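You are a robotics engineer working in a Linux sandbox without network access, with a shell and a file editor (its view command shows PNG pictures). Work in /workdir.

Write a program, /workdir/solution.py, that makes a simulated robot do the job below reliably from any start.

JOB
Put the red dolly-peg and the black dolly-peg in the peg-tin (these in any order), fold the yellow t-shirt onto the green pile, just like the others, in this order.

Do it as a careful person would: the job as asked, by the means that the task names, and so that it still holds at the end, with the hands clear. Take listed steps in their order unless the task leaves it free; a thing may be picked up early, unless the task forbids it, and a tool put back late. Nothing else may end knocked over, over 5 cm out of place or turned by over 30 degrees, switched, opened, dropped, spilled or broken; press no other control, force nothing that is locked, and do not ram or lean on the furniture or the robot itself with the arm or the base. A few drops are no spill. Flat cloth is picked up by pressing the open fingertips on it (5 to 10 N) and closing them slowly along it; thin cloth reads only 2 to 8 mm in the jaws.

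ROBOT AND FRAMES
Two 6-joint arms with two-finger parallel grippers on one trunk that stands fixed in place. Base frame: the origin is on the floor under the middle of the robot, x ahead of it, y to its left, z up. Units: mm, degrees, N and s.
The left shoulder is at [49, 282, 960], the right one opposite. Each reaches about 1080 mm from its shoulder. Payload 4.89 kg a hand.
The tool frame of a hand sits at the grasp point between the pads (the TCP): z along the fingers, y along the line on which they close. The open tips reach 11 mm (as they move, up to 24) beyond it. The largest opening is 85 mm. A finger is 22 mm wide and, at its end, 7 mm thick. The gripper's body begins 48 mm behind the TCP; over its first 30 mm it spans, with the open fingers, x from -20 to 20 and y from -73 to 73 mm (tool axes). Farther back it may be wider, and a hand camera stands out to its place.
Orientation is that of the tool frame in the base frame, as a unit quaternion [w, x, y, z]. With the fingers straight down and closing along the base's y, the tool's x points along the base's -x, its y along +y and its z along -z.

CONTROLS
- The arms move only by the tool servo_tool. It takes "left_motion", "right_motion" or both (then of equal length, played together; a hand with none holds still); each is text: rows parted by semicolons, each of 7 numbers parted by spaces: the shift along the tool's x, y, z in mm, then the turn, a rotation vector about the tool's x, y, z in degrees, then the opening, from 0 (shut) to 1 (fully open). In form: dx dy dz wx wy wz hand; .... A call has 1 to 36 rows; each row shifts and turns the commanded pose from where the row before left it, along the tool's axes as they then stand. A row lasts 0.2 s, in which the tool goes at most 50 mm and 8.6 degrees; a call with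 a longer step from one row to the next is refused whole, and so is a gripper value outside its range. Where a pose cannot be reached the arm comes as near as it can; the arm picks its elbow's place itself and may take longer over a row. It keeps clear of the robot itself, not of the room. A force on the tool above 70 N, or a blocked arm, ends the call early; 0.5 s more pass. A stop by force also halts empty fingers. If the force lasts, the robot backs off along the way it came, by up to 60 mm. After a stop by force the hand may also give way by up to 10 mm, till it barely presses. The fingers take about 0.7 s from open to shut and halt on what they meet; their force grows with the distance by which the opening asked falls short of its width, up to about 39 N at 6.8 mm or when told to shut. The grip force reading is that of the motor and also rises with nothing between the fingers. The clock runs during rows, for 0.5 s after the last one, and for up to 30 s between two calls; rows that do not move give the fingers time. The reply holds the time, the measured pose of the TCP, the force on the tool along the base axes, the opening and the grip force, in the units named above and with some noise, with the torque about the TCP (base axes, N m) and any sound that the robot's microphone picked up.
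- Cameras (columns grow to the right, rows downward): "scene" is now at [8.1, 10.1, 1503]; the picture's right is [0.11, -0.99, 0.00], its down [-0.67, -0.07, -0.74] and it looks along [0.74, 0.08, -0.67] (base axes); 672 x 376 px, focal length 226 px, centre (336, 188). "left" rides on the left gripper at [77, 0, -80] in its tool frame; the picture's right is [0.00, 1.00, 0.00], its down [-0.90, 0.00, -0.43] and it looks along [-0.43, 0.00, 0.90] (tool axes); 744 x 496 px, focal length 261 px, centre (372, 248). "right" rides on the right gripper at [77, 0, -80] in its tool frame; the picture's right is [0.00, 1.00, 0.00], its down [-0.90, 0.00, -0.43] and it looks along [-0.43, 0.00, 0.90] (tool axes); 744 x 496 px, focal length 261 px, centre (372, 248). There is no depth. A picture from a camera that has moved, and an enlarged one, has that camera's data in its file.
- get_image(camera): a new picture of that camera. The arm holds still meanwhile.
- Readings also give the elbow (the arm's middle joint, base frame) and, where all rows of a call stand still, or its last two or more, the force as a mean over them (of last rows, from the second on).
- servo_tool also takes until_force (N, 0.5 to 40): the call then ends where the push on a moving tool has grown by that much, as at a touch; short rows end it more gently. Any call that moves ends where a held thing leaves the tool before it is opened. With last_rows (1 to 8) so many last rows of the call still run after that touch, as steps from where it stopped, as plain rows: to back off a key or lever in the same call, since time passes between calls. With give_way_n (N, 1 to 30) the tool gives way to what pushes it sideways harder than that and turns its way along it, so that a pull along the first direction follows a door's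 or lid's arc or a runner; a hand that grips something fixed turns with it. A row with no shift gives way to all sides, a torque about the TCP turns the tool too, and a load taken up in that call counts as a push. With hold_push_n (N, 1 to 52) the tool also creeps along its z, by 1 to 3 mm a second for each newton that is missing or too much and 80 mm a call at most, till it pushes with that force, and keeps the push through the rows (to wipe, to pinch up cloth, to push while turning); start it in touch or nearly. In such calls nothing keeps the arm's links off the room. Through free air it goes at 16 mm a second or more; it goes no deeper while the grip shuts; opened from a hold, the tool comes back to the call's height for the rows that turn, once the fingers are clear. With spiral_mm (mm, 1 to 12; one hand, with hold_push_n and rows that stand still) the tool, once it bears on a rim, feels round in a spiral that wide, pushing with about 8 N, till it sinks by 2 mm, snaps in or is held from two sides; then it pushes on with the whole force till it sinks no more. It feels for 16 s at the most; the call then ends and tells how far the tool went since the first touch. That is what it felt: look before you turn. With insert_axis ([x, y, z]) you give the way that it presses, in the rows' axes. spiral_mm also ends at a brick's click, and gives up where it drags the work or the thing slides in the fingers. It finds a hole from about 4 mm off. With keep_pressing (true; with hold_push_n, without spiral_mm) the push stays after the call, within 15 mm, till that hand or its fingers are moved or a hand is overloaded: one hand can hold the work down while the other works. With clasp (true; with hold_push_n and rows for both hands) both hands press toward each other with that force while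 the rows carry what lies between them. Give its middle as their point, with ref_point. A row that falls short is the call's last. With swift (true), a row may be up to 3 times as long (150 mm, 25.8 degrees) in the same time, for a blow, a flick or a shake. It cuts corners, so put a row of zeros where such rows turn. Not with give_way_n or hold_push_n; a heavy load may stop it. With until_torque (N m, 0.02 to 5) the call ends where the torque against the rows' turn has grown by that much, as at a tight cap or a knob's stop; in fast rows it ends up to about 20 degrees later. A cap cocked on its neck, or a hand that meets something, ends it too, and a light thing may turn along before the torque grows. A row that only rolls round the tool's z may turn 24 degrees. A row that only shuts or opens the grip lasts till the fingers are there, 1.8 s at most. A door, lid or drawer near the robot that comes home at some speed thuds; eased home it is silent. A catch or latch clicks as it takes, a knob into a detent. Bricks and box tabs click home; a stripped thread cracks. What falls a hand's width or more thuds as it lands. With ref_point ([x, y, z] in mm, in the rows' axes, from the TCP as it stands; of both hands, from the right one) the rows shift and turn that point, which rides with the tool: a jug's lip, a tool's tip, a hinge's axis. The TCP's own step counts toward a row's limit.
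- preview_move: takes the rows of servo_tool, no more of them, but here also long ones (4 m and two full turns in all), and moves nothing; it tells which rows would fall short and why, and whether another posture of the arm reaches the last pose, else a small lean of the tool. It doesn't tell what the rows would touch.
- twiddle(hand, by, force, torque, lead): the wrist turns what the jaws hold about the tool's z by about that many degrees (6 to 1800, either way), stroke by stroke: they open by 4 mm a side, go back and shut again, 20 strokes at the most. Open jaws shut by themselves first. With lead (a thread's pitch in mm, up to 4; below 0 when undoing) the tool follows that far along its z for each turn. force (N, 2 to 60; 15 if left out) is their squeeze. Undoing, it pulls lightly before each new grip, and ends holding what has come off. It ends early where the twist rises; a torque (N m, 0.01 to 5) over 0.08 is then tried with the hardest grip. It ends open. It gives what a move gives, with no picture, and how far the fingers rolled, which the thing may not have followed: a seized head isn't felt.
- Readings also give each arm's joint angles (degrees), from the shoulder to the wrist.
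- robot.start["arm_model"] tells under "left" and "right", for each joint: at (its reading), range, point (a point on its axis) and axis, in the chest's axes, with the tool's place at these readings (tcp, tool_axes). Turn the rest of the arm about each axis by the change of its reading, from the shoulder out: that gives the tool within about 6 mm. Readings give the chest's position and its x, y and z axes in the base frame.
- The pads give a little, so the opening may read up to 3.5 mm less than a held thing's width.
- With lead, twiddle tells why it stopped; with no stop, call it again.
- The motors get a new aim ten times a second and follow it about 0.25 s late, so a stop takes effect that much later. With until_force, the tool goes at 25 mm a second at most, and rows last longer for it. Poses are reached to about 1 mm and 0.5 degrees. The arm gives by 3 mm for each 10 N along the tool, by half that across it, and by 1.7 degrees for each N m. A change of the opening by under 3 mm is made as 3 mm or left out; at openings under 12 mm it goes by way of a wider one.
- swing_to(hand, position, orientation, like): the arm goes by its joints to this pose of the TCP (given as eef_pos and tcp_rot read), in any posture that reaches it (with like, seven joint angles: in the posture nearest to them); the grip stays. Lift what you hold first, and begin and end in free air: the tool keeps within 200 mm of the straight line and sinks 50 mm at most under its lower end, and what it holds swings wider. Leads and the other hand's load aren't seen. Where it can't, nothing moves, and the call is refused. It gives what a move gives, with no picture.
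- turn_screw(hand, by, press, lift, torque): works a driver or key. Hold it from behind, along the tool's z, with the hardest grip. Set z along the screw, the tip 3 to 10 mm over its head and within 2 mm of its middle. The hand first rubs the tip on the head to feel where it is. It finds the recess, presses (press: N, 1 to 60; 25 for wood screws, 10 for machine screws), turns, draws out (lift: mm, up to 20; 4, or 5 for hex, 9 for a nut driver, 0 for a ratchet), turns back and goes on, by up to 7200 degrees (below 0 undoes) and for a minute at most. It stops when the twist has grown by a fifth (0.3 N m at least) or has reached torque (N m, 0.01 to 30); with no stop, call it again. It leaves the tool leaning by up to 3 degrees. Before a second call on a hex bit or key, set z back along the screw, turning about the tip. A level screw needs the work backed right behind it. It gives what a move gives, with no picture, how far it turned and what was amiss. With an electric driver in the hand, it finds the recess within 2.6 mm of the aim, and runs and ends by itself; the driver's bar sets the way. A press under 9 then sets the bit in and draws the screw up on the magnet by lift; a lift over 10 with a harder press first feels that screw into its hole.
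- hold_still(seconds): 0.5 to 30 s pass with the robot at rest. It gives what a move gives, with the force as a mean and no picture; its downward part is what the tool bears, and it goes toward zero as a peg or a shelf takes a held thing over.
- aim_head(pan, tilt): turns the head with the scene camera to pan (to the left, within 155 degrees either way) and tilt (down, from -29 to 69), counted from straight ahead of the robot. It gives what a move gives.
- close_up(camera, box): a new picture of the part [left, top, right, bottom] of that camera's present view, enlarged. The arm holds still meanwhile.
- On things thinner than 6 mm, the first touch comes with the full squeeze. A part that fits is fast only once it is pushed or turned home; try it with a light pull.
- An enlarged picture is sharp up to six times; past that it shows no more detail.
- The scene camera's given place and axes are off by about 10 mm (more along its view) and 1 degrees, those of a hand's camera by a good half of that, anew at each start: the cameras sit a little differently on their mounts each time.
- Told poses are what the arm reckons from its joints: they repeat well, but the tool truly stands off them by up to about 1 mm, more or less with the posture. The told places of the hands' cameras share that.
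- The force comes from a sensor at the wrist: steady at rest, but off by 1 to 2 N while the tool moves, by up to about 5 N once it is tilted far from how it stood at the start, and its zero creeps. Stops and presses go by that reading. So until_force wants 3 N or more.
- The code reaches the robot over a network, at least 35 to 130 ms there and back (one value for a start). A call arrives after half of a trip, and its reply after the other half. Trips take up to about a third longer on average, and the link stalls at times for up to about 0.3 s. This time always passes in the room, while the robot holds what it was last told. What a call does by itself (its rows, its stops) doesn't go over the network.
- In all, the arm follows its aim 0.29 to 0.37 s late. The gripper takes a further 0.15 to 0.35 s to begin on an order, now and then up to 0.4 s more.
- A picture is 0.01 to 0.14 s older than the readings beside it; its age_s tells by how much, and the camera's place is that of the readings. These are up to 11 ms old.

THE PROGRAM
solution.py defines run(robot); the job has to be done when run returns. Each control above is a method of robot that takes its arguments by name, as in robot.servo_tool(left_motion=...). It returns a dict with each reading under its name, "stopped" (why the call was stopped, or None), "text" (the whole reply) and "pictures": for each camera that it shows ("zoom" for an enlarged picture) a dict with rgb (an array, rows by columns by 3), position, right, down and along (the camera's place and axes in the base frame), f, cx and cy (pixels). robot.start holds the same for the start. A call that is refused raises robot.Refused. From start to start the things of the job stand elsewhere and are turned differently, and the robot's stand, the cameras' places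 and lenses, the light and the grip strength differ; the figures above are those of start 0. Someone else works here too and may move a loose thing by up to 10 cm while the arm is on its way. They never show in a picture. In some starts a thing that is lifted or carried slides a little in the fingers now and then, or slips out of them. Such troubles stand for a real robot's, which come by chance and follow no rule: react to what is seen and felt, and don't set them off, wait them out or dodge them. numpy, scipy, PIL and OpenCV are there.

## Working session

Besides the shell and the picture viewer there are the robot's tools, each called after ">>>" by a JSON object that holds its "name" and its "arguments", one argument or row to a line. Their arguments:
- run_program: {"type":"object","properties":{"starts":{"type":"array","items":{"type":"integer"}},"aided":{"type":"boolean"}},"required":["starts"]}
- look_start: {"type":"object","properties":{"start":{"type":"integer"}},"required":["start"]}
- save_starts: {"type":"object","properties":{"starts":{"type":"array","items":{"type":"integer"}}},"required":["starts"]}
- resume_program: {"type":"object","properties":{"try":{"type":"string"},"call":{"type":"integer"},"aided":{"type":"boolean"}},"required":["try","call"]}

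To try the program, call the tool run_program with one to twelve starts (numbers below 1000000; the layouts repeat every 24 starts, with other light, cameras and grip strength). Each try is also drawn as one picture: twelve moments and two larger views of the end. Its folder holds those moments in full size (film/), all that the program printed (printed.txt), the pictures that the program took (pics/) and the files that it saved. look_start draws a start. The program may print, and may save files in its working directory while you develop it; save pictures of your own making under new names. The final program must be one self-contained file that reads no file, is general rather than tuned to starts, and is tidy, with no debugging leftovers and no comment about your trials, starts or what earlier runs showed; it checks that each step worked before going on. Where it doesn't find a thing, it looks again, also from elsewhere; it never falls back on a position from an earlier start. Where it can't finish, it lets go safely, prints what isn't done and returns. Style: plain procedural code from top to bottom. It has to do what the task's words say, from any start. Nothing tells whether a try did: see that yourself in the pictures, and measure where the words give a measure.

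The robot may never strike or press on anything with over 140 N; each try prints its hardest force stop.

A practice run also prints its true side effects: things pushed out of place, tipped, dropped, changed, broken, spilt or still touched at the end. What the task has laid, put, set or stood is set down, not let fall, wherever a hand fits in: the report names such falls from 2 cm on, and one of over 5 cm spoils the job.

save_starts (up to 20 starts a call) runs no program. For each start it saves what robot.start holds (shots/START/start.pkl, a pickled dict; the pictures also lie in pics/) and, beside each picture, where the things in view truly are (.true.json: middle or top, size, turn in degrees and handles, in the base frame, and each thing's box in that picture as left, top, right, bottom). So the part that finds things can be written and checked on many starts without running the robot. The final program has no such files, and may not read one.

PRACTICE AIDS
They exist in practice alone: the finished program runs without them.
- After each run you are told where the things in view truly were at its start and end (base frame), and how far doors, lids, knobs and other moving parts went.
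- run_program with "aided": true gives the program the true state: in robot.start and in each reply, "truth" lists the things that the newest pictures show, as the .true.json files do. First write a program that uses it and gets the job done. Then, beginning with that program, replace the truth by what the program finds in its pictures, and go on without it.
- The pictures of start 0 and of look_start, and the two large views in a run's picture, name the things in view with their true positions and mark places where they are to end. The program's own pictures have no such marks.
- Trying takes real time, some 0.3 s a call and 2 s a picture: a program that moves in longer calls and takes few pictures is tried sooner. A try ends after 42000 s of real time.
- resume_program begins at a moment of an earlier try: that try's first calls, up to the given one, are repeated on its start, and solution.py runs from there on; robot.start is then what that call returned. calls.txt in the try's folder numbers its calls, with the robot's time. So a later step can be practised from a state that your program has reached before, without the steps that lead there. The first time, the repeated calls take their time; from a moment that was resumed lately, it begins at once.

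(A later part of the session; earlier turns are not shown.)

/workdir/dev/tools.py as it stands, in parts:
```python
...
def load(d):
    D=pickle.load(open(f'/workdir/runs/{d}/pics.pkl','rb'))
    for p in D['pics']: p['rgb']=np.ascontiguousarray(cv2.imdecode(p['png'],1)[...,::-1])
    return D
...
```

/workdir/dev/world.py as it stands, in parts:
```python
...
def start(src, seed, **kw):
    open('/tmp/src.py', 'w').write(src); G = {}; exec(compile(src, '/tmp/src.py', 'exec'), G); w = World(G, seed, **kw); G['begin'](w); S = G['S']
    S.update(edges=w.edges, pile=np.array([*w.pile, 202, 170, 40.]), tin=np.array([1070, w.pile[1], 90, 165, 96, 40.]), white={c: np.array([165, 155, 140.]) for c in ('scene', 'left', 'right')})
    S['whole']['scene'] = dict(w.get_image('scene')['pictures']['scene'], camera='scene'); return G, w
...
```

View /workdir/v/a.png

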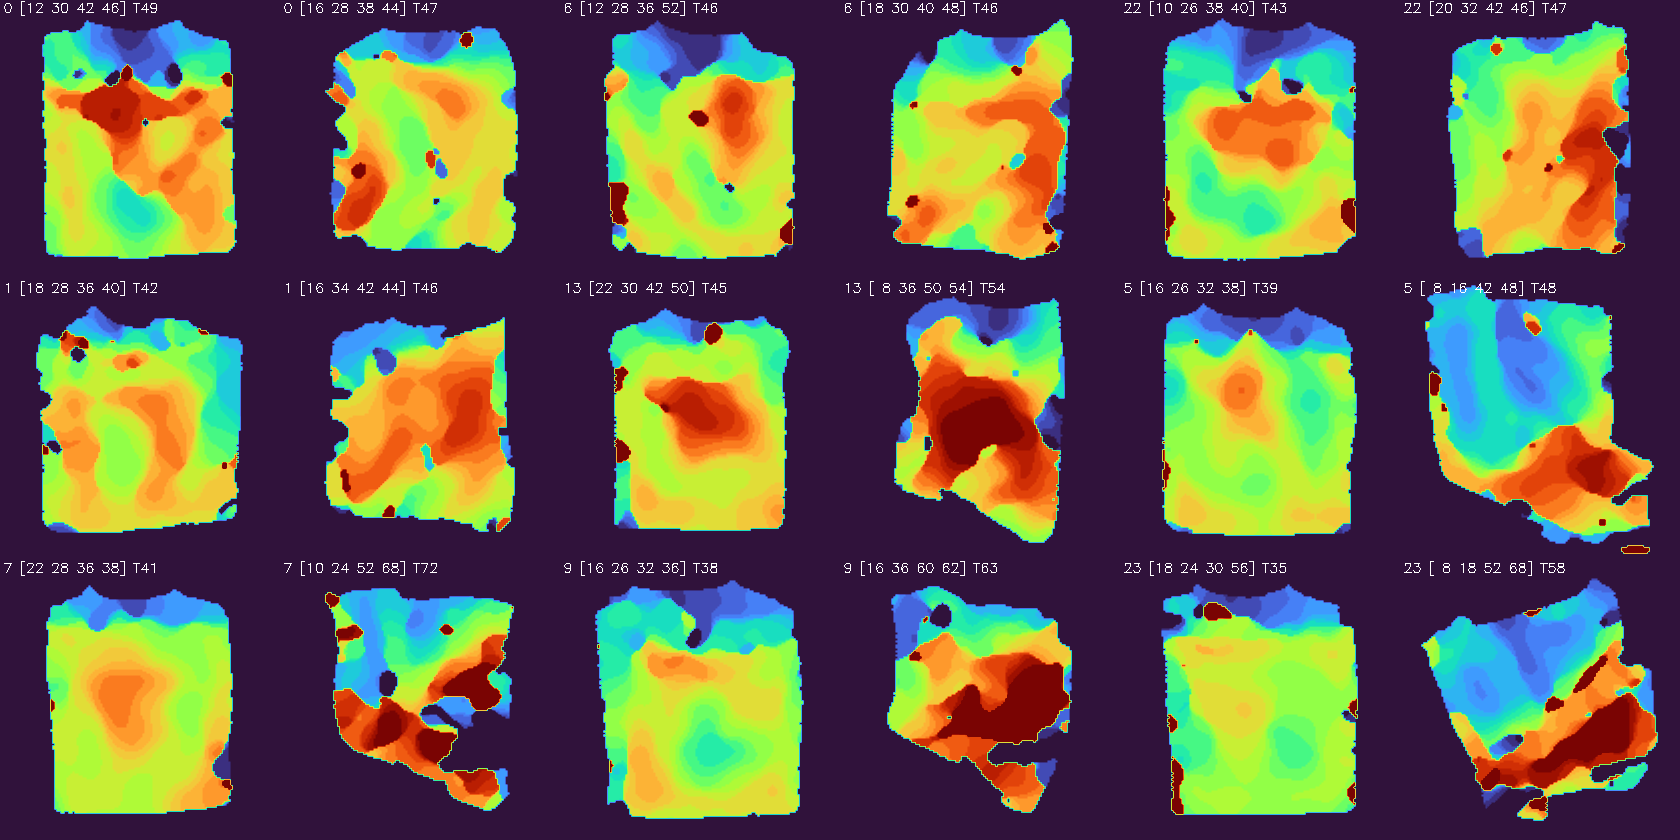

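```bash
cd /workdir && cp src/e_cloth.py dev/old5_e_cloth.py && cp src/f_fold.py dev/old5_f_fold.py && python3 - <<'EOF'
import pickle
s=pickle.load(open('shots/0/start.pkl','rb'))
for h in ('left','right'):
    print(h,s['arm_model'][h])
EOF
grep -h "edges" runs/014_start*/log.txt | cut -c1-170; sed -n 1,164p dev/world.py | cut -c1-250
```

```text
left {'at': [4.41, -4.32, 0.0, 105.6, 101.29, 89.98, 4.36], 'range': [[-170.0, 170.0], [-95.0, 112.0], [0.0, 0.0], [2.0, 164.0], [-66.0, 273.0], [-170.0, 170.0], [-175.0, 175.0]], 'point': [[60.0, 420.0, 0.0], [49.4, 282.4, 0.0], [49.4, 282.4, 0.0], [27.5, 415.5, 423.8], [410.8, 385.9, 347.1], [401.1, 259.3, 347.1], [500.8, 251.6, 247.2]], 'axis': [[0.0, 0.0, -1.0], [0.0769, 0.997, 0.0], [0.0, 0.0, 0.0], [0.0769, 0.997, 0.0], [-0.0769, -0.997, 0.0], [0.997, -0.0769, 0.0003], [-0.0002, 0.0004, 1.0]], 'slides': [False, False, False, False, False, False, False], 'tcp': [500.8, 251.5, 105.1], 'tool_axes': [[-1.0, 0.0008, -0.0002], [0.0008, 1.0, -0.0004], [0.0002, -0.0004, -1.0]]}
right {'at': [15.67, 9.23, 0.0, 100.35, 109.58, 90.01, 15.7], 'range': [[-170.0, 170.0], [-95.0, 112.0], [0.0, 0.0], [2.0, 164.0], [-66.0, 273.0], [-170.0, 170.0], [-175.0, 175.0]], 'point': [[60.0, -420.0, 0.0], [22.7, -287.1, 0.0], [22.7, -287.1, 0.0], [123.7, -394.9, 419.5], [479.3, -295.1, 288.1], [445.0, -172.8, 288.1], [541.3, -145.8, 188.1]], 'axis': [[0.0, 0.0, 1.0], [-0.2701, 0.9628, 0.0], [0.0, 0.0, 0.0], [-0.2701, 0.9628, 0.0], [0.2701, -0.9628, 0.0], [-0.9628, -0.2701, 0.0], [0.0001, -0.0002, -1.0]], 'slides': [False, False, False, False, False, False, False], 'tcp': [541.3, -145.9, 46.1], 'tool_axes': [[-1.0, 0.0006, -0.0001], [0.0006, 1.0, -0.0002], [0.0001, -0.0002, -1.0]]}
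   edges [588.0, -705.0, 705.0] tin [1052.4, -341.5, 266.9, 162.8, 94.9, 35.9] pile [756.2, -357.3, -11.6, 199.4, 170.5, 39.8] left over [] {'opening': 30.0, 'hem_open': 
   edges [590.0, -805.0, 605.0] tin [1108.6, -370.7, 265.2, 164.4, 95.1, 35.9] pile [777.9, -456.2, 13.8, 201.9, 168.9, 39.2] left over [] {'opening': 30.0, 'hem_open': 3
   edges [590.0, -950.0, 455.0] tin [1039.5, -514.2, 52.4, 163.6, 88.7, 38.2] pile [775.2, -525.1, 19.3, 201.9, 165.1, 39.6] left over [] {'opening': 30.0, 'hem_open': 33
   edges [590.0, -700.0, 700.0] tin [1048.7, -224.0, -71.1, 163.6, 95.3, 35.6] pile [784.4, -290.2, 19.7, 201.6, 168.6, 39.4] left over [] {'opening': 30.0, 'hem_open': 3
   edges [590.0, -500.0, 905.0] tin [1034.0, -147.9, -74.5, 163.3, 95.4, 36.5] pile [750.2, -193.3, 7.8, 200.7, 170.1, 39.7] left over [] {'opening': 30.0, 'hem_open': 33
   edges [590.0, -700.0, 700.0] tin [1083.6, -333.2, 257.9, 161.9, 94.5, 34.5] pile [790.2, -300.4, 3.4, 198.3, 169.7, 39.5] left over [] {'opening': 30.0, 'hem_open': 33
   edges [638.0, -660.0, 750.0] tin [1076.9, -194.8, 266.7, 164.0, 90.5, 38.4] pile [852.1, -239.3, -8.0, 199.3, 170.5, 39.7] left over [] {'opening': 30.0, 'hem_open': 3
   edges [590.0, -610.0, 805.0] tin [1072.9, -193.3, -56.3, 163.8, 95.4, 36.0] pile [771.2, -225.4, 24.9, 201.8, 169.3, 39.7] left over [] {'opening': 30.0, 'hem_open': 3
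   edges [590.0, -800.0, 600.0] tin [1095.3, -482.8, 251.1, 163.0, 94.7, 33.9] pile [838.1, -488.7, 16.3, 201.5, 167.2, 39.1] left over [] {'opening': 30.0, 'hem_open': 3
   edges [588.0, -800.0, 605.0] tin [1087.2, -405.4, -57.5, 163.1, 95.2, 36.8] pile [792.0, -424.0, -25.8, 198.1, 170.8, 39.6] left over [] {'opening': 30.0, 'hem_open': 
   edges [590.0, -700.0, 700.0] tin [1081.6, -348.5, -82.7, 163.3, 94.9, 35.1] pile [835.7, -324.0, -12.5, 195.4, 170.4, 39.7] left over [] {'opening': 30.0, 'hem_open': 
   edges [590.0, -1005.0, 400.0] tin [1065.9, -564.9, -75.4, 163.6, 95.6, 35.5] pile [820.7, -710.1, -12.2, 201.1, 169.9, 37.0] left over [] {'opening': 30.0, 'hem_open':
"""A stand-in robot round the rough cloth model."""
import sys; sys.path[:0] = ['/workdir/dev', '/workdir']
import numpy as np, cv2, pickle, os
from scipy.spatial.transform import Rotation as R
from cloth import Cloth
from jit import Jit
from mont import mont
cv2.setNumThreads(1)
NOISE = 1 + .25 * cv2.GaussianBlur(np.random.default_rng(0).normal(size=(600, 600)), (0, 0), 1.8)
Z0 = np.array([0, 0, 740.0])
def raster():
    for t in range(I[0]):
        a = A[t, 0]; y = BF[t, 1]
        for r in range(BX[t, 1], BX[t, 3]):
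            x = BF[t, 0]
            for c in range(BX[t, 0], BX[t, 2]):
                w = CX[t] * x + CY[t] * y + C0[t]
                if min(min(w.x, w.y), w.z) > -1e-9:
                    d = dot(w, A[t]); k = r * I[1] + c
                    if d > ZB[k]:
                        ZB[k] = d; ID[k] = t; BW[k] = w * A[t] / d
                x += 1.0
            y += 1.0
RE = dict(I=np.zeros(4, np.int64), BX=np.zeros((4000, 4), np.int64), ID=np.zeros(744 * 496, np.int64), ZB=np.zeros(744 * 496), BW=np.zeros((744 * 496, 4)), **{k: np.zeros((4000, 4)) for k in ('A', 'BF', 'CX', 'CY', 'C0')})
RASTER = Jit(raster, RE)
def rasterise(pix, invz, T, W, H):
    ok = np.nonzero((invz[T] > 0).all(1))[0]; P = pix[T[ok]]; n = len(ok)
    M = np.concatenate([P, np.ones((n, 3, 1))], 2); M[:, 0, 0] += 1e-7; M[:, 1, 1] += 1e-7; Mi = np.linalg.inv(M)
    lo = np.clip(np.ceil(P.min(1)), 0, (W, H)); hi = np.clip(np.floor(P.max(1)) + 1, 0, (W, H))
    RE['BX'][:n] = np.c_[lo, hi]; RE['BF'][:n, :2] = lo; RE['A'][:n, :3] = invz[T[ok]]
    for k, name in enumerate(('CX', 'CY', 'C0')): RE[name][:n, :3] = Mi[:, k]
    RE['I'][:2] = n, W; RE['ID'][:] = n; RE['ZB'][:] = 0; RASTER()
    return np.append(ok, -1)[RE['ID'][:W * H]].reshape(H, W), RE['BW'][:W * H, :3].reshape(H, W, 3), RE['ZB'][:W * H].reshape(H, W)
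def tube(a, b, r, n=8, r2=None):
    d = (b - a) / np.linalg.norm(b - a); u = np.cross(d, [.3, .5, .81]); u /= np.linalg.norm(u); v = np.cross(d, u)
    ring = np.array([u * np.cos(t) + v * np.sin(t) for t in np.arange(n) * 2 * np.pi / n])
    return np.vstack([a + r * ring, b + (r2 or r) * ring, a, b]), np.array([t for k in range(n) for j in [(k + 1) % n] for t in ((k, j, n + k), (j, n + j, n + k), (k, j, 2 * n), (n + k, n + j, 2 * n + 1))])
BOXT = np.array([(0,1,3),(0,3,2),(4,5,7),(4,7,6),(0,1,5),(0,5,4),(2,3,7),(2,7,6),(0,2,6),(0,6,4),(1,3,7),(1,7,5)])
def box(p, m, lo, hi): return p + np.array([(x, y, z) for x in (lo[0], hi[0]) for y in (lo[1], hi[1]) for z in (lo[2], hi[2])]) @ m.T, BOXT
def capsules(h, p, m):
    sg = 1.0 if h == 'left' else -1.0; base = np.array([60, 420 * sg, 960.]); z = m[:, 2]; w = p - 242 * z; d = w - base
    a = np.arctan2(d[1], d[0]) + sg * np.arcsin(134 / max(np.hypot(*d[:2]), 135)); u = np.array([np.cos(a), np.sin(a), 0]); n = np.array([-u[1], u[0], 0])
    link = np.cross(z, n); link /= np.linalg.norm(link); end = w - 100 * link; r = (end - base) @ u; hh = end[2] - 960; D = min(np.hypot(r, hh), 816.9)
    e = np.arctan2(hh, r) + np.arccos((425 ** 2 + D * D - 392 ** 2) / (2 * 425 * D)); elbow = base + 425 * (u * np.cos(e) + np.array([0, 0, np.sin(e)])); w1 = base + r * u + [0, 0, hh]
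    return [(p - 90 * z, w, 40), (w, end, 42), (end, w1, 42), (w1, elbow, 42), (elbow - sg * 138 * n, base - sg * 138 * n, 58), (elbow, elbow - sg * 138 * n, 60),
            (p + m @ [0, -50, -70], p + m @ [0, 50, -70], 24), (p + m @ [77, 0, -80], p + m @ [40, 0, -130], 17), (p + 12 * z, p - 50 * z, 16)]
def gap(A, B):
    t = np.linspace(0, 1, 9)[:, None]; f = lambda C: (np.concatenate([a + t * (b - a) for a, b, r in C]), np.repeat([c[2] for c in C], 9))
    (p, r), (q, s) = f(A), f(B); return (np.linalg.norm(p[:, None] - q, axis=2) - r[:, None] - s).min()
class World:
    class Refused(Exception): pass
    def __init__(s, G, seed=0, pile=None, near=590.0, **kw):
        s.G = G; s.rng = rng = np.random.default_rng(seed); s.c = Cloth(**{**dict(bend=16.0, damp=4.0), **kw}); s.t = 0; s.active = 0; s.warn = []; s.film = []; s.slip = 0
        py = rng.uniform(-600, -190); s.pile = np.array(pile if pile is not None else [rng.uniform(760, 850), py, rng.uniform(-30, 30)])
        right = max(s.pile[1] - rng.uniform(290, 430), -1005); s.edges = (near, right, right + 1400); a = np.radians(s.pile[2])
        s.pm = np.array([[np.cos(a), -np.sin(a), 0], [np.sin(a), np.cos(a), 0], [0, 0, 1]])
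        s.c.e['BOX'][:, :3] = [[*s.pile[:2], 33], s.pm[:, 0], s.pm[:, 1]]; s.c.e['P'][6] = near
        s.pose = {h: [np.array([540, y, 1130.]), np.diag([-1., 1, -1]), 85.0] for h, y in (('left', 610), ('right', -610))}
        s.held = {'left': None, 'right': None}; s.force = {h: np.zeros(3) for h in s.pose}; s.head = (4.0, 37.0); s.start = s.reply()
    def shove(s, a, b):
        """Fingertips go from a to b (n x 2) and push the pile."""
        old = s.pile.copy(); m0 = s.pm.copy(); on = (np.abs((s.c.X - [*s.pile[:2], 0]) @ s.pm)[:, :2] < (130, 110)).all(1).mean() > .7
        n = int(np.abs(b - a).max() / .5) + 1
        for k in range(1, n + 1):
            for p, v in zip(a + (b - a) * k / n, b - a):
                r = p - s.pile[:2]; loc = r @ s.pm[:2, :2]; d = np.array([110, 91.]) - np.abs(loc)
                if d.min() <= 0: continue
                i = d.argmin(); nrm = -np.sign(loc[i]) * s.pm[:2, i]; t = np.array([-nrm[1], nrm[0]]); q = np.array([-r[1], r[0]])
                K = np.eye(2) + np.outer(q, q) / 85 ** 2; f = np.linalg.solve(K, v); f = nrm + np.clip(f @ t / max(f @ nrm, 1e-6), -.6, .6) * t
                f *= min(d[i], .6) / max((K @ f) @ nrm, .3); s.pile = s.pile + [*f, np.degrees(q @ f / 85 ** 2)]; s.pm = R.from_euler('z', s.pile[2], degrees=True).as_matrix()
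        if on: s.c.X[:] = (s.c.X - [*old[:2], 0]) @ m0 @ s.pm.T + [*s.pile[:2], 0]
        s.c.e['BOX'][:, :3] = [[*s.pile[:2], 33], s.pm[:, 0], s.pm[:, 1]]
    def lay(s, x, y, deg, face_up=False):
        c = s.c; a = np.radians(deg); u = c.U[:, 0] * (1 if face_up else -1); v = c.U[:, 1] - 215
        c.X[:] = np.c_[x + v * np.cos(a) + u * np.sin(a), y + v * np.sin(a) - u * np.cos(a), 1 + 0 * u]; c.V[:] = 0
    def heap(s):
        c, rng = s.c, s.rng; x, y = rng.uniform(780, 880), s.pile[1] + rng.uniform(620, 760); s.lay(900, y, rng.uniform(0, 360), rng.random() < .3)
        t, w = c.material((rng.uniform(-110, 110), rng.uniform(130, 380))); c.hold([t], [w]); top = np.array([[x, y, 400.]]); c.run(1.3, top); c.run(.8, top)
        c.run(1.0, top + [*rng.normal(size=2) * 40, -290]); c.hold([], []); c.run(1.2); c.X[:, :2] += (x, y) - c.X[:, :2].mean(0); c.run(.3); c.V[:] = 0
    def truth(s):
        c = s.c; return [dict(name='yellow harvest t-shirt', centre=c.X.mean(0) + Z0, own_corners=[c.where(u) + Z0 for u in ((153, 5), (-153, 5), (-241, 328), (241, 328))], neck=c.where((0, 415)) + Z0, lies_open=round(s.cover(), 2))]
    def cover(s):
        im = np.zeros((800, 1200), np.uint8)
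        for t in ((s.c.X[s.c.T][..., :2] - (400, -1100))[..., ::-1] / 2 * 16).astype(np.int32): cv2.fillConvexPoly(im, t, 1, 8, 4)
        return (im.sum() * 4 - 0.5 * 4 * (cv2.morphologyEx(im, cv2.MORPH_GRADIENT, np.ones((2, 2))).sum())) / s.c.area
    def reply(s, stopped=None):
        r = dict(stopped=stopped, text='', clock=s.t)
        for h, (p, m, w) in s.pose.items():
            q = R.from_matrix(m).as_quat(); f = s.force[h].round(1).tolist()
            r.update({h + '_eef_pos': p.round(1).tolist(), h + '_tcp_rot': [q[3], *q[:3]], h + '_grip_width': max(w, min(1.5 + len(s.held[h][0]), 9) if s.held[h] else 0), h + '_force': f, h + '_mean force': f, h + '_finger_force': 0})
        return r
    def grab(s, h, w0):
        p, m, _ = s.pose[h]; c = s.c; T, B, L = [], [], []; tip = p + 22 * m[:, 2] - Z0; pitch = abs(m[2, 0])
        def column(x, y):
            q = tip + m[:, 0] * x + m[:, 1] * y; w = c.bary(c.X[:, :2], q[:2]); t = np.nonzero(w.min(1) >= 0)[0]; z = c.at(t, w[t])[:, 2] if len(t) else np.zeros(0)
            keep = (z > tip[2] - 11 * pitch - 9) & (z < tip[2] + 75); o = np.argsort(-z[keep]); return t[keep][o], w[t][keep][o]
        for x in (-7, 7):
            used = []
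            for y in (0, -w0 / 4, w0 / 4, -w0 / 2, w0 / 2):
                for t, w in zip(*column(x, y)):
                    uv = w @ c.U[c.T[t]]
                    if all(np.linalg.norm(uv - u) > w0 * .55 + 6 for u in used): used.append(uv); T.append(t); B.append(w)
        if T:
            now = c.at(T, B); goal = now.copy(); order = np.argsort(np.argsort(now[:, 2])) // 2
            goal[:, 2] += 1.0
            s.held[h] = [T, B, (goal + Z0 - p) @ m, (now + Z0 - p) @ m, 0.0]
        s.sync()
    def sync(s):
        H = [v for v in s.held.values() if v]; s.c.hold(sum([v[0] for v in H], []), sum([v[1] for v in H], []))
    def advance(s, dt):
        s.t += dt; H = {h: v for h, v in s.held.items() if v}
        if not H and np.percentile(np.abs(s.c.V), 99) < 6 and s.t > getattr(s, 'awake', 0): return
        if H: s.awake = s.t + .6
        elif s.t > getattr(s, 'awake', 0) + 1.5: s.c.V[:] = 0; return
        s.active += dt; tg = []
        for h, v in H.items():
            v[4] = min(1, v[4] + dt / .45); p, m, _ = s.pose[h]; tg.append(p - Z0 + (v[3] + v[4] * (v[2] - v[3])) @ m.T)
        tg = np.concatenate(tg) if tg else None
        if H: tg[:, 2] = np.maximum(tg[:, 2], 1.0)
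        F = s.c.run(dt, tg); k = 0; s.force = {h: np.zeros(3) for h in s.pose}
        for h, v in H.items(): s.force[h] = F[k:k + len(v[0])].sum(0); k += len(v[0])
    def hold_still(s, seconds): s.advance(seconds + .5); return s.reply()
    def aim_head(s, pan, tilt): s.head = (pan, tilt); return s.reply()
    def servo_tool(s, **kw):
        f = 3 if kw.get('swift') else 1; G = s.G
        rows = {h: np.array([[float(v) for v in r.split()] for r in kw[h + '_motion'].split(';')]) for h in s.pose if h + '_motion' in kw}; n = len(list(rows.values())[0]); assert n <= 36
        stopped = None; f0 = {h: s.force[h].copy() for h in s.pose}; s.advance(.15)
        for k in range(n):
            a = {h: list(s.pose[h]) for h in rows}; dt = .2
            for h in rows:
                r = rows[h][k]; assert np.linalg.norm(r[:3]) <= 50 * f and np.linalg.norm(r[3:6]) <= 8.6 * f, r
                if 'until_force' in kw: dt = max(dt, np.linalg.norm(r[:3]) / 25)
                if r[6] * 85 < a[h][2] - 1 and not s.held[h]:
                    s.wide = getattr(s, 'wide', {}); s.wide.setdefault(h, a[h][2])
                    if r[6] * 85 < 14 and a[h][2] >= 14: s.grab(h, s.wide[h])
                else: getattr(s, 'wide', {}).pop(h, None)
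                if r[6] * 85 > 15 and s.held[h] or s.held[h] and s.rng.random() < s.slip: s.held[h] = None; s.sync(); stopped = None if r[6] * 85 > 15 else 'the held thing left the tool'
            parts = int(np.ceil(dt / .1))
            for j in range(1, parts + 1):
                for h in rows:
                    r = rows[h][k]; p, m, w = a[h]; s.pose[h] = [p + m @ r[:3] * j / parts, m @ R.from_rotvec(r[3:6] * j / parts, degrees=True).as_matrix(), r[6] * 85]
                    if 'until_force' in kw and (f0[h] - s.force[h]) @ (m @ r[:3]) / (np.linalg.norm(r[:3]) + 1e-9) > kw['until_force'] * .4: stopped = 'the force changed'
                s.advance(dt / parts)
                if stopped: break
            for h in rows:
                p, m, w = s.pose[h]; left = G['reach_left'](h, p, m)
                if left < -3: s.warn.append(('reach', h, G['LOG']['tag'], int(left))); G['say']('WARN reach', h, p, np.array(G['posture'](h, p, m)))
                if np.linalg.norm(s.force[h]) > 12: s.warn.append(('pull', h, G['LOG']['tag'], int(np.linalg.norm(s.force[h]))))
                pts = p + G['hand_shape'](w) @ m.T
                if pts[:, 2].min() < 736: s.warn.append(('table', h, G['LOG']['tag'], int(pts[:, 2].min())))
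                loc = np.abs((pts - [*s.pile[:2], 740]) @ s.pm)
                if w > 80 and pts[:, 2].min() < 748:
                    tip = lambda p, m: np.array([p + 11 * m[:, 2] + k * 46 * m[:, 1] + 11 * np.sign(m[:2, 0] @ (s.pile[:2] - p[:2])) * m[:, 0] for k in (-1, 1)])[:, :2]
                    s.shove(tip(*a[h][:2]), tip(p, m))
                elif (loc < (105, 88, 38)).all(1).any(): s.warn.append(('pile', h, G['LOG']['tag'], 0))
            g = gap(*[capsules(h, *s.pose[h][:2]) for h in s.pose])
            if g < 15: s.warn.append(('arms', '', G['LOG']['tag'], int(g))); G['say']('WARN arms', g, s.pose['left'][0], s.pose['right'][0])
            if stopped: break
        s.advance(.5); return s.reply(stopped)
    def camera(s, name):
        if name == 'scene':
            a, t = np.radians(s.head); al = np.array([np.cos(a) * np.cos(t), np.sin(a) * np.cos(t), -np.sin(t)]); r = np.array([np.sin(a), -np.cos(a), 0])
            return dict(position=np.array([8., 10, 1503]), right=r, down=np.cross(al, r), along=al, f=226.0, cx=336.0, cy=188.0), 672, 376
        p, m, _ = s.pose[name]
```

```bash
cd /workdir && ls && wc -l src/*.py dev/*.py && cat build.sh && cat src/a_base.py
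```

```text
build.sh
dev
mont.py
pics
runs
shots
solution.py
src
start0
v
   267 src/a_base.py
   172 src/b_see.py
   380 src/c_pegs.py
   216 src/d_shirt.py
   352 src/e_cloth.py
   253 src/f_fold.py
   185 dev/cloth.py
    21 dev/col.py
    32 dev/col2.py
    47 dev/dbg.py
    16 dev/e1.py
     9 dev/e10.py
    24 dev/e11.py
    15 dev/e2.py
    23 dev/e3.py
     5 dev/e4.py
   104 dev/e5.py
    76 dev/e6.py
    30 dev/e7.py
    14 dev/e8.py
    47 dev/e9.py
    32 dev/fake.py
   117 dev/jit.py
    13 dev/l1.py
    16 dev/l2.py
    15 dev/l3.py
    25 dev/l4.py
     5 dev/l5.py
     8 dev/l6.py
     6 dev/l7.py
    11 dev/l8.py
    12 dev/l9.py
     9 dev/lay24.py
    79 dev/lib0.py
    15 dev/mkstates.py
   258 dev/old2_d_cloth.py
   276 dev/old3_e_cloth.py
   120 dev/old3_f_fold.py
   341 dev/old4_e_cloth.py
   223 dev/old4_f_fold.py
   352 dev/old5_e_cloth.py
   253 dev/old5_f_fold.py
   114 dev/old_d_cloth.py
    17 dev/pinches.py
     8 dev/t10.py
    22 dev/t11.py
    26 dev/t12.py
     8 dev/t13.py
    15 dev/t14.py
    11 dev/t15.py
    10 dev/t16.py
     8 dev/t17.py
     6 dev/t18.py
    16 dev/t19.py
    13 dev/t7.py
    19 dev/t7b.py
    15 dev/t7c.py
     9 dev/t7d.py
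     9 dev/t7e.py
    15 dev/t8.py
    21 dev/t8b.py
    17 dev/t8c.py
    17 dev/t9.py
    11 dev/t9b.py
    13 dev/t9c.py
    21 dev/t_cal.py
    23 dev/t_cloth.py
    13 dev/t_e5.py
    10 dev/t_lay.py
    23 dev/t_peg.py
    15 dev/t_peg2.py
    18 dev/t_peg3.py
    14 dev/t_pile.py
    10 dev/times.py
    14 dev/tools.py
   222 dev/world.py
  5277 total
#!/bin/sh
cd /workdir; cat src/*.py dev/dbg.py dev/$1.py > solution.py; python3 -c "import ast;ast.parse(open('solution.py').read())"; python3 -m pyflakes solution.py 2>/dev/null; wc -l solution.py
import itertools

import cv2
import numpy as np
from scipy import ndimage
from scipy.optimize import least_squares
from scipy.spatial.transform import Rotation

HANDS = ("left", "right")
SIDE = {"left": 1.0, "right": -1.0}
OTHER = {"left": "right", "right": "left"}
UP = np.array([0.0, 0.0, 1.0])
FULL_OPENING = 85.0

S = {}


class GiveUp(Exception):
    """A step cannot be finished."""


# ---------------------------------------------------------------- geometry

def unit(v):
    v = np.asarray(v, float)
    return v / max(np.linalg.norm(v), 1e-9)


def heading(v):
    return float(np.degrees(np.arctan2(v[1], v[0])))


def direction(degrees):
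    return np.array([np.cos(np.radians(degrees)), np.sin(np.radians(degrees))])


def leftward(v):
    return np.array([-v[1], v[0]])


def wrap(degrees, period=360.0):
    return (degrees + period / 2) % period - period / 2


def spin(axis, degrees):
    return Rotation.from_rotvec(np.multiply.outer(np.radians(degrees), unit(axis))).as_matrix()


def above(xy, height):
    """The point at that height over the table."""
    return np.array([xy[0], xy[1], S["table"] + height])


# ---------------------------------------------------------------- arms

def arm_base(hand):
    return np.array([60.0, 420.0 * SIDE[hand], 960.0])


def outward(hand, point):
    """The heading from an arm's base to a point."""
    return heading(np.asarray(point)[:2] - arm_base(hand)[:2])


def tool(yaw, pitch=0.0, lean=0.0, toward=0.0):
    """Fingers down, closing across the heading yaw, their tips pitched along it and then leant toward a heading."""
    turned = spin(UP, yaw) @ spin([0, 1, 0], -pitch) @ np.diag([-1.0, 1.0, -1.0])
    return spin([*leftward(direction(toward)), 0], -lean) @ turned


def posture(hand, position, rotation):
    """The stretch in mm that the arm has left at tool poses, the roll of its wrist and how far it is from locking."""
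    along, across = rotation[..., 2], rotation[..., 0]
    wrist = position - 242.0 * along - arm_base(hand)
    flat = np.maximum(np.hypot(wrist[..., 0], wrist[..., 1]), 135.0)
    angle = np.arctan2(wrist[..., 1], wrist[..., 0]) + SIDE[hand] * np.arcsin(134.0 / flat)
    link = np.cross(along, np.stack([-np.sin(angle), np.cos(angle), 0 * angle], -1))
    freedom = np.linalg.norm(link, axis=-1)
    link = link / np.maximum(freedom, 1e-6)[..., None]
    roll = np.degrees(np.arctan2((across * np.cross(along, link)).sum(-1), -(across * link).sum(-1)))
    end = wrist - 100.0 * link
    return 817.0 - np.hypot(end[..., 0] * np.cos(angle) + end[..., 1] * np.sin(angle), end[..., 2]), roll, freedom


def reach_left(hand, position, rotation):
    """The stretch that the arm has left at tool poses; below zero where it cannot take them."""
    stretch, roll, freedom = posture(hand, position, rotation)
    return np.where((np.abs(roll) < 165) & (freedom > 0.35), stretch, -100.0)


def leant_tool(hand, position, yaw, spare=12.0):
    """The most upright tool rotation with that yaw in which the arm reaches a point."""
    for lean in np.arange(0.0, 90.0, 2.0):
        rotation = tool(yaw, 0.0, lean, outward(hand, position))
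        if reach_left(hand, position, rotation) >= spare:
            return rotation
    return tool(yaw, 0.0, 60.0, outward(hand, position))


def arm_balls(hand, position, rotation):
    """Middles and radii of balls that fill an arm and its gripper."""
    base, along = arm_base(hand), rotation[:, 2]
    wrist = position - 242.0 * along
    angle = heading(wrist - base) + SIDE[hand] * np.degrees(np.arcsin(134.0 / max(np.hypot(*(wrist - base)[:2]), 135.0)))
    ahead, aside = spin(UP, angle).T[:2]
    end = wrist - 100.0 * unit(np.cross(along, aside))
    far, high = (end - base) @ ahead, (end - base)[2]
    span = min(np.hypot(far, high), 816.0)
    rise = np.arctan2(high, far) + np.arccos(min((425.0 ** 2 + span ** 2 - 392.0 ** 2) / (850.0 * span), 1.0))
    chain = [position - 90.0 * along, wrist, end, base + far * ahead + high * UP,
             base + 425.0 * (np.cos(rise) * ahead + np.sin(rise) * UP)]
    links = np.concatenate([np.linspace(a, b, count) for a, b, count in zip(chain, chain[1:], (5, 3, 4, 9))])
    gripper = np.array([(0, 0, 10, 26), (0, -25, -28, 22), (0, 25, -28, 22), (0, -48, -70, 25), (0, 48, -70, 25),
                        (77, 0, -85, 24), (-52, 0, -112, 26)], float)
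    return np.vstack([links, position + gripper[:, :3] @ rotation.T]), np.append(np.full(len(links), 46.0), gripper[:, 3])


def arms_gap(these, those):
    """The least room between the balls of the two arms, over pairs of their poses."""
    return min((np.linalg.norm(a[:, None] - b, axis=2) - radii[:, None] - others).min()
               for (a, radii), (b, others) in zip(these, those))


def note(reply):
    S["reply"] = reply
    return reply


def measured(hand):
    w, x, y, z = S["reply"][hand + "_tcp_rot"]
    return np.array(S["reply"][hand + "_eef_pos"], float), Rotation.from_quat([x, y, z, w]).as_matrix()


def grip_width(hand):
    return S["reply"][hand + "_grip_width"]


def place(hand):
    return S["aim"][hand][0].copy()


def row_steps(pose, rows):
    position, rotation = pose[:2]
    steps = []
    for next_position, next_rotation, opening in rows:
        turn = Rotation.from_matrix(rotation.T @ next_rotation).as_rotvec(degrees=True)
        steps.append([*rotation.T @ (next_position - position), *turn, np.clip(opening / FULL_OPENING, 0, 1)])
        position, rotation = next_position, next_rotation
    return np.array(steps)


def play(rows, **options):
    """Play rows of (position, rotation, opening in mm) for one or both hands; return why it stopped, if it did."""
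    count = len(next(iter(rows.values())))
    for first in range(0, count, 36):
        part = {hand: rows[hand][first:first + 36] for hand in rows}
        steps = {hand: row_steps(S["aim"][hand], part[hand]) for hand in part}
        texts = {hand + "_motion": "; ".join(" ".join("%.3f" % v for v in step) for step in steps[hand]) for hand in part}
        sizes = np.linalg.norm(np.vstack(list(steps.values()))[:, :6].reshape(-1, 2, 3), axis=2)
        swift = {"swift": True} if (sizes > (49.9, 8.58)).any() else {}
        reply = note(S["robot"].servo_tool(**texts, **swift, **options))
        misses = {hand: np.linalg.norm(measured(hand)[0] - part[hand][-1][0]) for hand in part}
        stopped = reply["stopped"] or ("fell short" if max(misses.values()) > 22.0 else None)
        for hand in part:
            opening = part[hand][0 if stopped and abs(grip_width(hand) - part[hand][-1][2]) > 10 else -1][2]
            S["aim"][hand] = (*measured(hand), opening) if stopped or misses[hand] > 9.0 else part[hand][-1]
        if stopped:
            return stopped
    return None


def blend(hand, a, b, share):
    """A pose between two others, with the wrist rolled the way round that its joint allows."""
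    position = a[0] + share * (b[0] - a[0])
    swing = Rotation.align_vectors([b[1][:, 2]], [a[1][:, 2]])[0].as_rotvec()
    twist = heading(a[1].T @ Rotation.from_rotvec(-swing).as_matrix() @ b[1][:, 0])
    rolled = posture(hand, *a[:2])[1] - posture(hand, *b[:2])[1]
    twist = rolled + wrap(twist - rolled)
    rotation = Rotation.from_rotvec(share * swing).as_matrix() @ a[1] @ spin(UP, share * twist)
    return position, rotation, a[2] + share * (b[2] - a[2])


def path(ways, speed, before=None):
    """Rows that take hands in step through waypoints (position, rotation, opening); None keeps what is there."""
    rows = {hand: list(before[hand]) if before else [] for hand in ways}
    stations = {}
    for hand, way in ways.items():
        stations[hand] = [rows[hand][-1] if before else S["aim"][hand]]
        for point in way if isinstance(way, list) else [way]:
            last = stations[hand][-1]
            stations[hand].append(tuple(old if new is None else np.asarray(new, float) for old, new in zip(last, point)))
    legs = max(len(way) for way in stations.values()) - 1
    lengths = np.full(legs, 0.05)
    for hand, way in stations.items():
        way += [way[-1]] * (legs + 1 - len(way))
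        for k in range(legs):
            turn = 4 * Rotation.from_matrix(way[k][1].T @ blend(hand, way[k], way[k + 1], 0.25)[1]).magnitude()
            lengths[k] = max(lengths[k], np.linalg.norm(way[k + 1][0] - way[k][0]) / (0.2 * speed),
                             np.degrees(turn) / (16.0 if speed > 240 else 8.2))
    marks = np.concatenate([[0.0], np.cumsum(lengths)])
    paces = np.ones(int(np.ceil(marks[-1])) + (marks[-1] > 2))
    if len(paces) > 2:
        paces[[0, -1]] = 0.5
    for mark in np.cumsum(paces) / paces.sum() * marks[-1]:
        k = min(np.searchsorted(marks, mark) - 1, legs - 1)
        for hand, way in stations.items():
            rows[hand].append(blend(hand, way[k], way[k + 1], (mark - marks[k]) / lengths[k]))
    return rows


def move(ways, speed=220.0, **options):
    return play(path(ways, speed), **options)


def set_opening(openings):
    """Open or shut fingers where the hands stand."""
    return play({hand: [(*S["aim"][hand][:2], opening)] for hand, opening in openings.items()})


def parked(hand):
    """A waypoint beside the robot, out of the scene camera's view of the table."""
    return np.array([540.0, 610.0 * SIDE[hand], 1130.0]), tool(0.0), None


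def withdraw(hands, height=150.0):
    """Raise hands straight up and park them."""
    ways = {}
    for hand in hands:
        lifted = place(hand)
        lifted[2] = max(lifted[2], S["table"] + height)
        ways[hand] = [(lifted, None, None), parked(hand)]
    move(ways, speed=450.0)


def travel(goals):
    """Bring the hands through free air to a waypoint each, one after the other where the arms would meet."""
    stay = dict.fromkeys(HANDS, (None, None, None))
    for attempt in range(3):
        lifted = {}
        for hand in HANDS:
            rise = max(S["table"] + 170.0 - place(hand)[2], 0.0)
            lifted[hand] = (place(hand) + [*-0.3 * rise * direction(outward(hand, place(hand))), rise], None, None)
        orders = [[goals]] + [[{hand: goals[hand]}, goals] for hand in HANDS]
        orders += [[{hand: parked(hand)}, {hand: parked(hand), OTHER[hand]: goals[OTHER[hand]]}, goals] for hand in HANDS]
        best = -np.inf, None
        for order in orders[3 * (attempt > 0):]:
            rows = path({hand: [lifted[hand]] + [{**stay, **step}[hand] for step in order] for hand in HANDS}, 400.0)
            gap = arms_gap(*([arm_balls(hand, *row[:2]) for row in rows[hand][min(2, len(rows[hand]) - 1):]] for hand in HANDS))
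            best = max(best, (gap, rows), key=lambda pair: pair[0])
            if gap > 16:
                break
        if not play(best[1]):
            return
    raise GiveUp("an arm is held up")


def tip_reach(opening):
    """How far the fingertips stand out beyond the TCP at an opening."""
    return np.sqrt(57.0 ** 2 - (opening / 2 - 5.5) ** 2) - 32.8


def begin(robot):
    S.clear()
    S.update(robot=robot, table=740.0, white={}, whole={}, mount={camera: np.zeros(6) for camera in (*HANDS, "scene")})
    note(robot.start)
    S["aim"] = {hand: (*measured(hand), min(grip_width(hand), FULL_OPENING)) for hand in HANDS}
```

```bash
cd /workdir && cat src/b_see.py
```

```text
# ---------------------------------------------------------------- pictures

def take(camera, around=None):
    """A picture of a camera, enlarged to hold the given points if there are any."""
    robot = S["robot"]
    if around is None:
        picture = dict(robot.get_image(camera=camera)["pictures"][camera], camera=camera)
        S["whole"][camera] = picture
        return picture
    whole = S["whole"][camera] if camera == "scene" else take(camera)
    pixels = project(whole, around)
    size = whole["rgb"].shape[1::-1]
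    low = np.clip(pixels.min(0), 0, np.subtract(size, 40))
    high = np.clip(pixels.max(0), low + 40, size)
    reply = robot.close_up(camera=camera, box=[int(v) for v in (*low, *high)])
    return dict(reply["pictures"]["zoom"], camera=camera)


def camera_pose(picture, mounts=None):
    error = (mounts or S["mount"])[picture["camera"]]
    axes = np.stack([picture["right"], picture["down"], picture["along"]], 1)
    return picture["position"] + axes @ error[:3], axes @ Rotation.from_rotvec(error[3:], degrees=True).as_matrix()


def project(picture, points):
    origin, axes = camera_pose(picture)
    local = (np.asarray(points, float) - origin) @ axes
    depth = np.maximum(local[..., 2:], 1.0)
    return picture["f"] * local[..., :2] / depth + (picture["cx"] - 0.5, picture["cy"] - 0.5)


def rays(picture, pixels, mounts=None):
    origin, axes = camera_pose(picture, mounts)
    flat = (np.asarray(pixels, float) - (picture["cx"] - 0.5, picture["cy"] - 0.5)) / picture["f"]
    return origin, np.concatenate([flat, np.ones_like(flat[..., :1])], -1) @ axes.T


def on_level(picture, pixels, z, mounts=None):
    origin, ways = rays(picture, pixels, mounts)
    return origin[:2] + ways[..., :2] * (z - origin[2]) / ways[..., 2:]


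def grid(low, high, step):
    return np.stack(np.meshgrid(np.arange(low[0], high[0], step), np.arange(low[1], high[1], step), indexing="ij"), -1)


def resample(picture, image, points):
    pixels = project(picture, points).astype(np.float32)
    return cv2.remap(image.astype(np.float32), pixels[..., 0], pixels[..., 1], cv2.INTER_LINEAR)


def from_above(picture, image, cells, z):
    return resample(picture, image, np.concatenate([cells, np.full_like(cells[..., :1], z)], -1))


def table_colour(picture):
    """The colour of the bare table in a picture, which serves as its white."""
    seen = from_above(picture, picture["rgb"], grid((620, -500), (1100, 600), 4.0), S["table"]).reshape(-1, 3)
    seen = seen[seen.min(1) > 60]
    tint = -np.diff(np.log(seen), axis=1)
    seen = seen[(np.abs(tint - (0.05, 0.09)) < 0.2).all(1)]
    return np.median(seen, 0) if len(seen) > 200 else np.array([165.0, 155.0, 140.0])


def colours(picture):
    """Masks of the colours that the job's things have."""
    if "masks" not in picture:
        if picture["camera"] not in S["white"]:
            S["white"][picture["camera"]] = table_colour(picture)
        rgb = cv2.GaussianBlur(picture["rgb"].astype(np.float32), (0, 0), 0.9) / S["white"][picture["camera"]]
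        logs = np.log(rgb + 0.025)
        rg, gb, light = logs[..., 0] - logs[..., 1], logs[..., 1] - logs[..., 2], rgb.max(2)
        neutral = np.hypot(rg, gb) < 0.16
        picture["masks"] = dict(
            yellow=(gb > 0.24) & (gb - 1.5 * rg > 0.13) & (rg > -0.02),
            green=(rg < -0.11) & (gb > 0.08),
            purple=(rg > 0.04) & (gb < -0.14) & (rg > -0.3 * gb) & (light > 0.2),
            blue=(rg + gb < -0.38) & (gb < 0.72 * rg) & (rg < -0.1),
            red=(rg > 0.33) & (gb < 0.4 * rg),
            black=np.hypot(rg, gb) < 0.25,
            soot=(np.abs(rg) < 0.16) & (gb > -0.17) & (gb < 0.12) & (rg + gb > -0.23) & (light < 0.5),
            bare=neutral & (light > 0.55),
            grey=neutral & (light > 0.38),
            light=light)
    return picture["masks"]


def blobs(mask, least=1):
    """The connected parts of a mask, the largest first."""
    labels, count = ndimage.label(mask)
    sizes = np.bincount(labels.ravel(), minlength=count + 1)
    return [labels == k for k in np.argsort(-sizes) if k and sizes[k] >= least]


def disc(radius):
    size = 2 * int(round(radius)) + 1
    return cv2.getStructuringElement(cv2.MORPH_ELLIPSE, (size, size))


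def morph(mask, operation, radius):
    return cv2.morphologyEx(mask.astype(np.uint8), operation, disc(radius)) > 0


def rectangle(points):
    """Middle, long and short size and the heading of the long side of the least rectangle round points."""
    middle, sizes, angle = cv2.minAreaRect(np.asarray(points, np.float32))
    return np.array(middle), max(sizes), min(sizes), wrap(angle + (0 if sizes[0] >= sizes[1] else 90), 180)


# ---------------------------------------------------------------- camera calibration

def texture(picture, cells, z, colour):
    """The fine pattern of a level surface seen from above, and where it is seen."""
    masks = colours(picture)
    seen = morph(from_above(picture, masks[colour], cells, z) > 0.5, cv2.MORPH_CLOSE, 2)
    seen = morph(seen, cv2.MORPH_ERODE, 5).astype(np.float32)
    shade = from_above(picture, np.log(picture["rgb"].mean(2) + 4.0), cells, z) * seen
    fine, coarse = (cv2.GaussianBlur(shade, (0, 0), s) / (cv2.GaussianBlur(seen, (0, 0), s) + 1e-4) for s in (1.3, 5))
    return np.clip(fine - coarse, -0.06, 0.06) * seen, seen


def texture_pairs(first, second, search, half=18):
    """Cell indices at which two patterns show the same spot."""
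    pairs = []
    edge = half + search
    for i in range(edge, first[0].shape[0] - edge, half):
        for j in range(edge, first[0].shape[1] - edge, half + 6):
            patch = np.s_[i - half:i + half + 1, j - half:j + half + 1]
            if min(first[1][patch].mean(), second[1][patch].mean()) < 0.8:
                continue
            score = cv2.matchTemplate(second[0][i - edge:i + edge + 1, j - edge:j + edge + 1], first[0][patch],
                                      cv2.TM_CCOEFF_NORMED)
            a, b = np.unravel_index(score.argmax(), score.shape)
            if score[a, b] < 0.5 or not (0 < a < 2 * search and 0 < b < 2 * search):
                continue
            fine = [(low - high) / (2 * (low + high - 2 * score[a, b]) - 1e-9)
                    for low, high in (score[[a - 1, a + 1], b], score[a, [b - 1, b + 1]])]
            pairs.append((i, j, i + a - search + fine[0], j + b - search + fine[1]))
    return np.array(pairs).reshape(-1, 4)


def calibrate(pictures):
    """Find how the cameras sit on their mounts, from table and floor patterns that several pictures share."""
    cameras = list(S["mount"])
    spread = np.array([[10, 10, 15, 1, 1, 1] if camera == "scene" else [6, 6, 6, 0.6, 0.6, 0.6] for camera in cameras])
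    surfaces = ((S["table"], (560, -800), (1200, 900), 2.0, "bare"), (0.0, (100, -1000), (700, 1000), 5.0, "grey"))
    for search in (16, 6):
        links = []
        for z, low, high, step, colour in surfaces:
            cells = grid(low, high, step)
            used = [p for p in pictures if z > 0 or p["camera"] != "scene"]
            patterns = [texture(picture, cells, z, colour) for picture in used]
            for a in range(len(used)):
                for b in range(a):
                    pairs = texture_pairs(patterns[a], patterns[b], search if z > 0 else search // 2 + 1)
                    if len(pairs):
                        spots = [np.c_[low + step * part, np.full(len(part), z)] for part in (pairs[:, :2], pairs[:, 2:])]
                        links.append((used[a], project(used[a], spots[0]), used[b], project(used[b], spots[1]), z, step))

        def misfit(errors):
            mounts = dict(zip(cameras, errors.reshape(-1, 6) * spread))
            gaps = [(on_level(a, in_a, z, mounts) - on_level(b, in_b, z, mounts)).ravel() / step
                    for a, in_a, b, in_b, z, step in links]
            return np.concatenate(gaps + [0.5 * errors])

        errors = (np.array([S["mount"][camera] for camera in cameras]) / spread).ravel()
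        for scale in (3.0, 0.7):
            errors = least_squares(misfit, errors, loss="cauchy", f_scale=scale, max_nfev=15).x
        S["mount"] = dict(zip(cameras, errors.reshape(-1, 6) * spread))
    return np.mean(np.abs(misfit(errors)) < 1.0)
```

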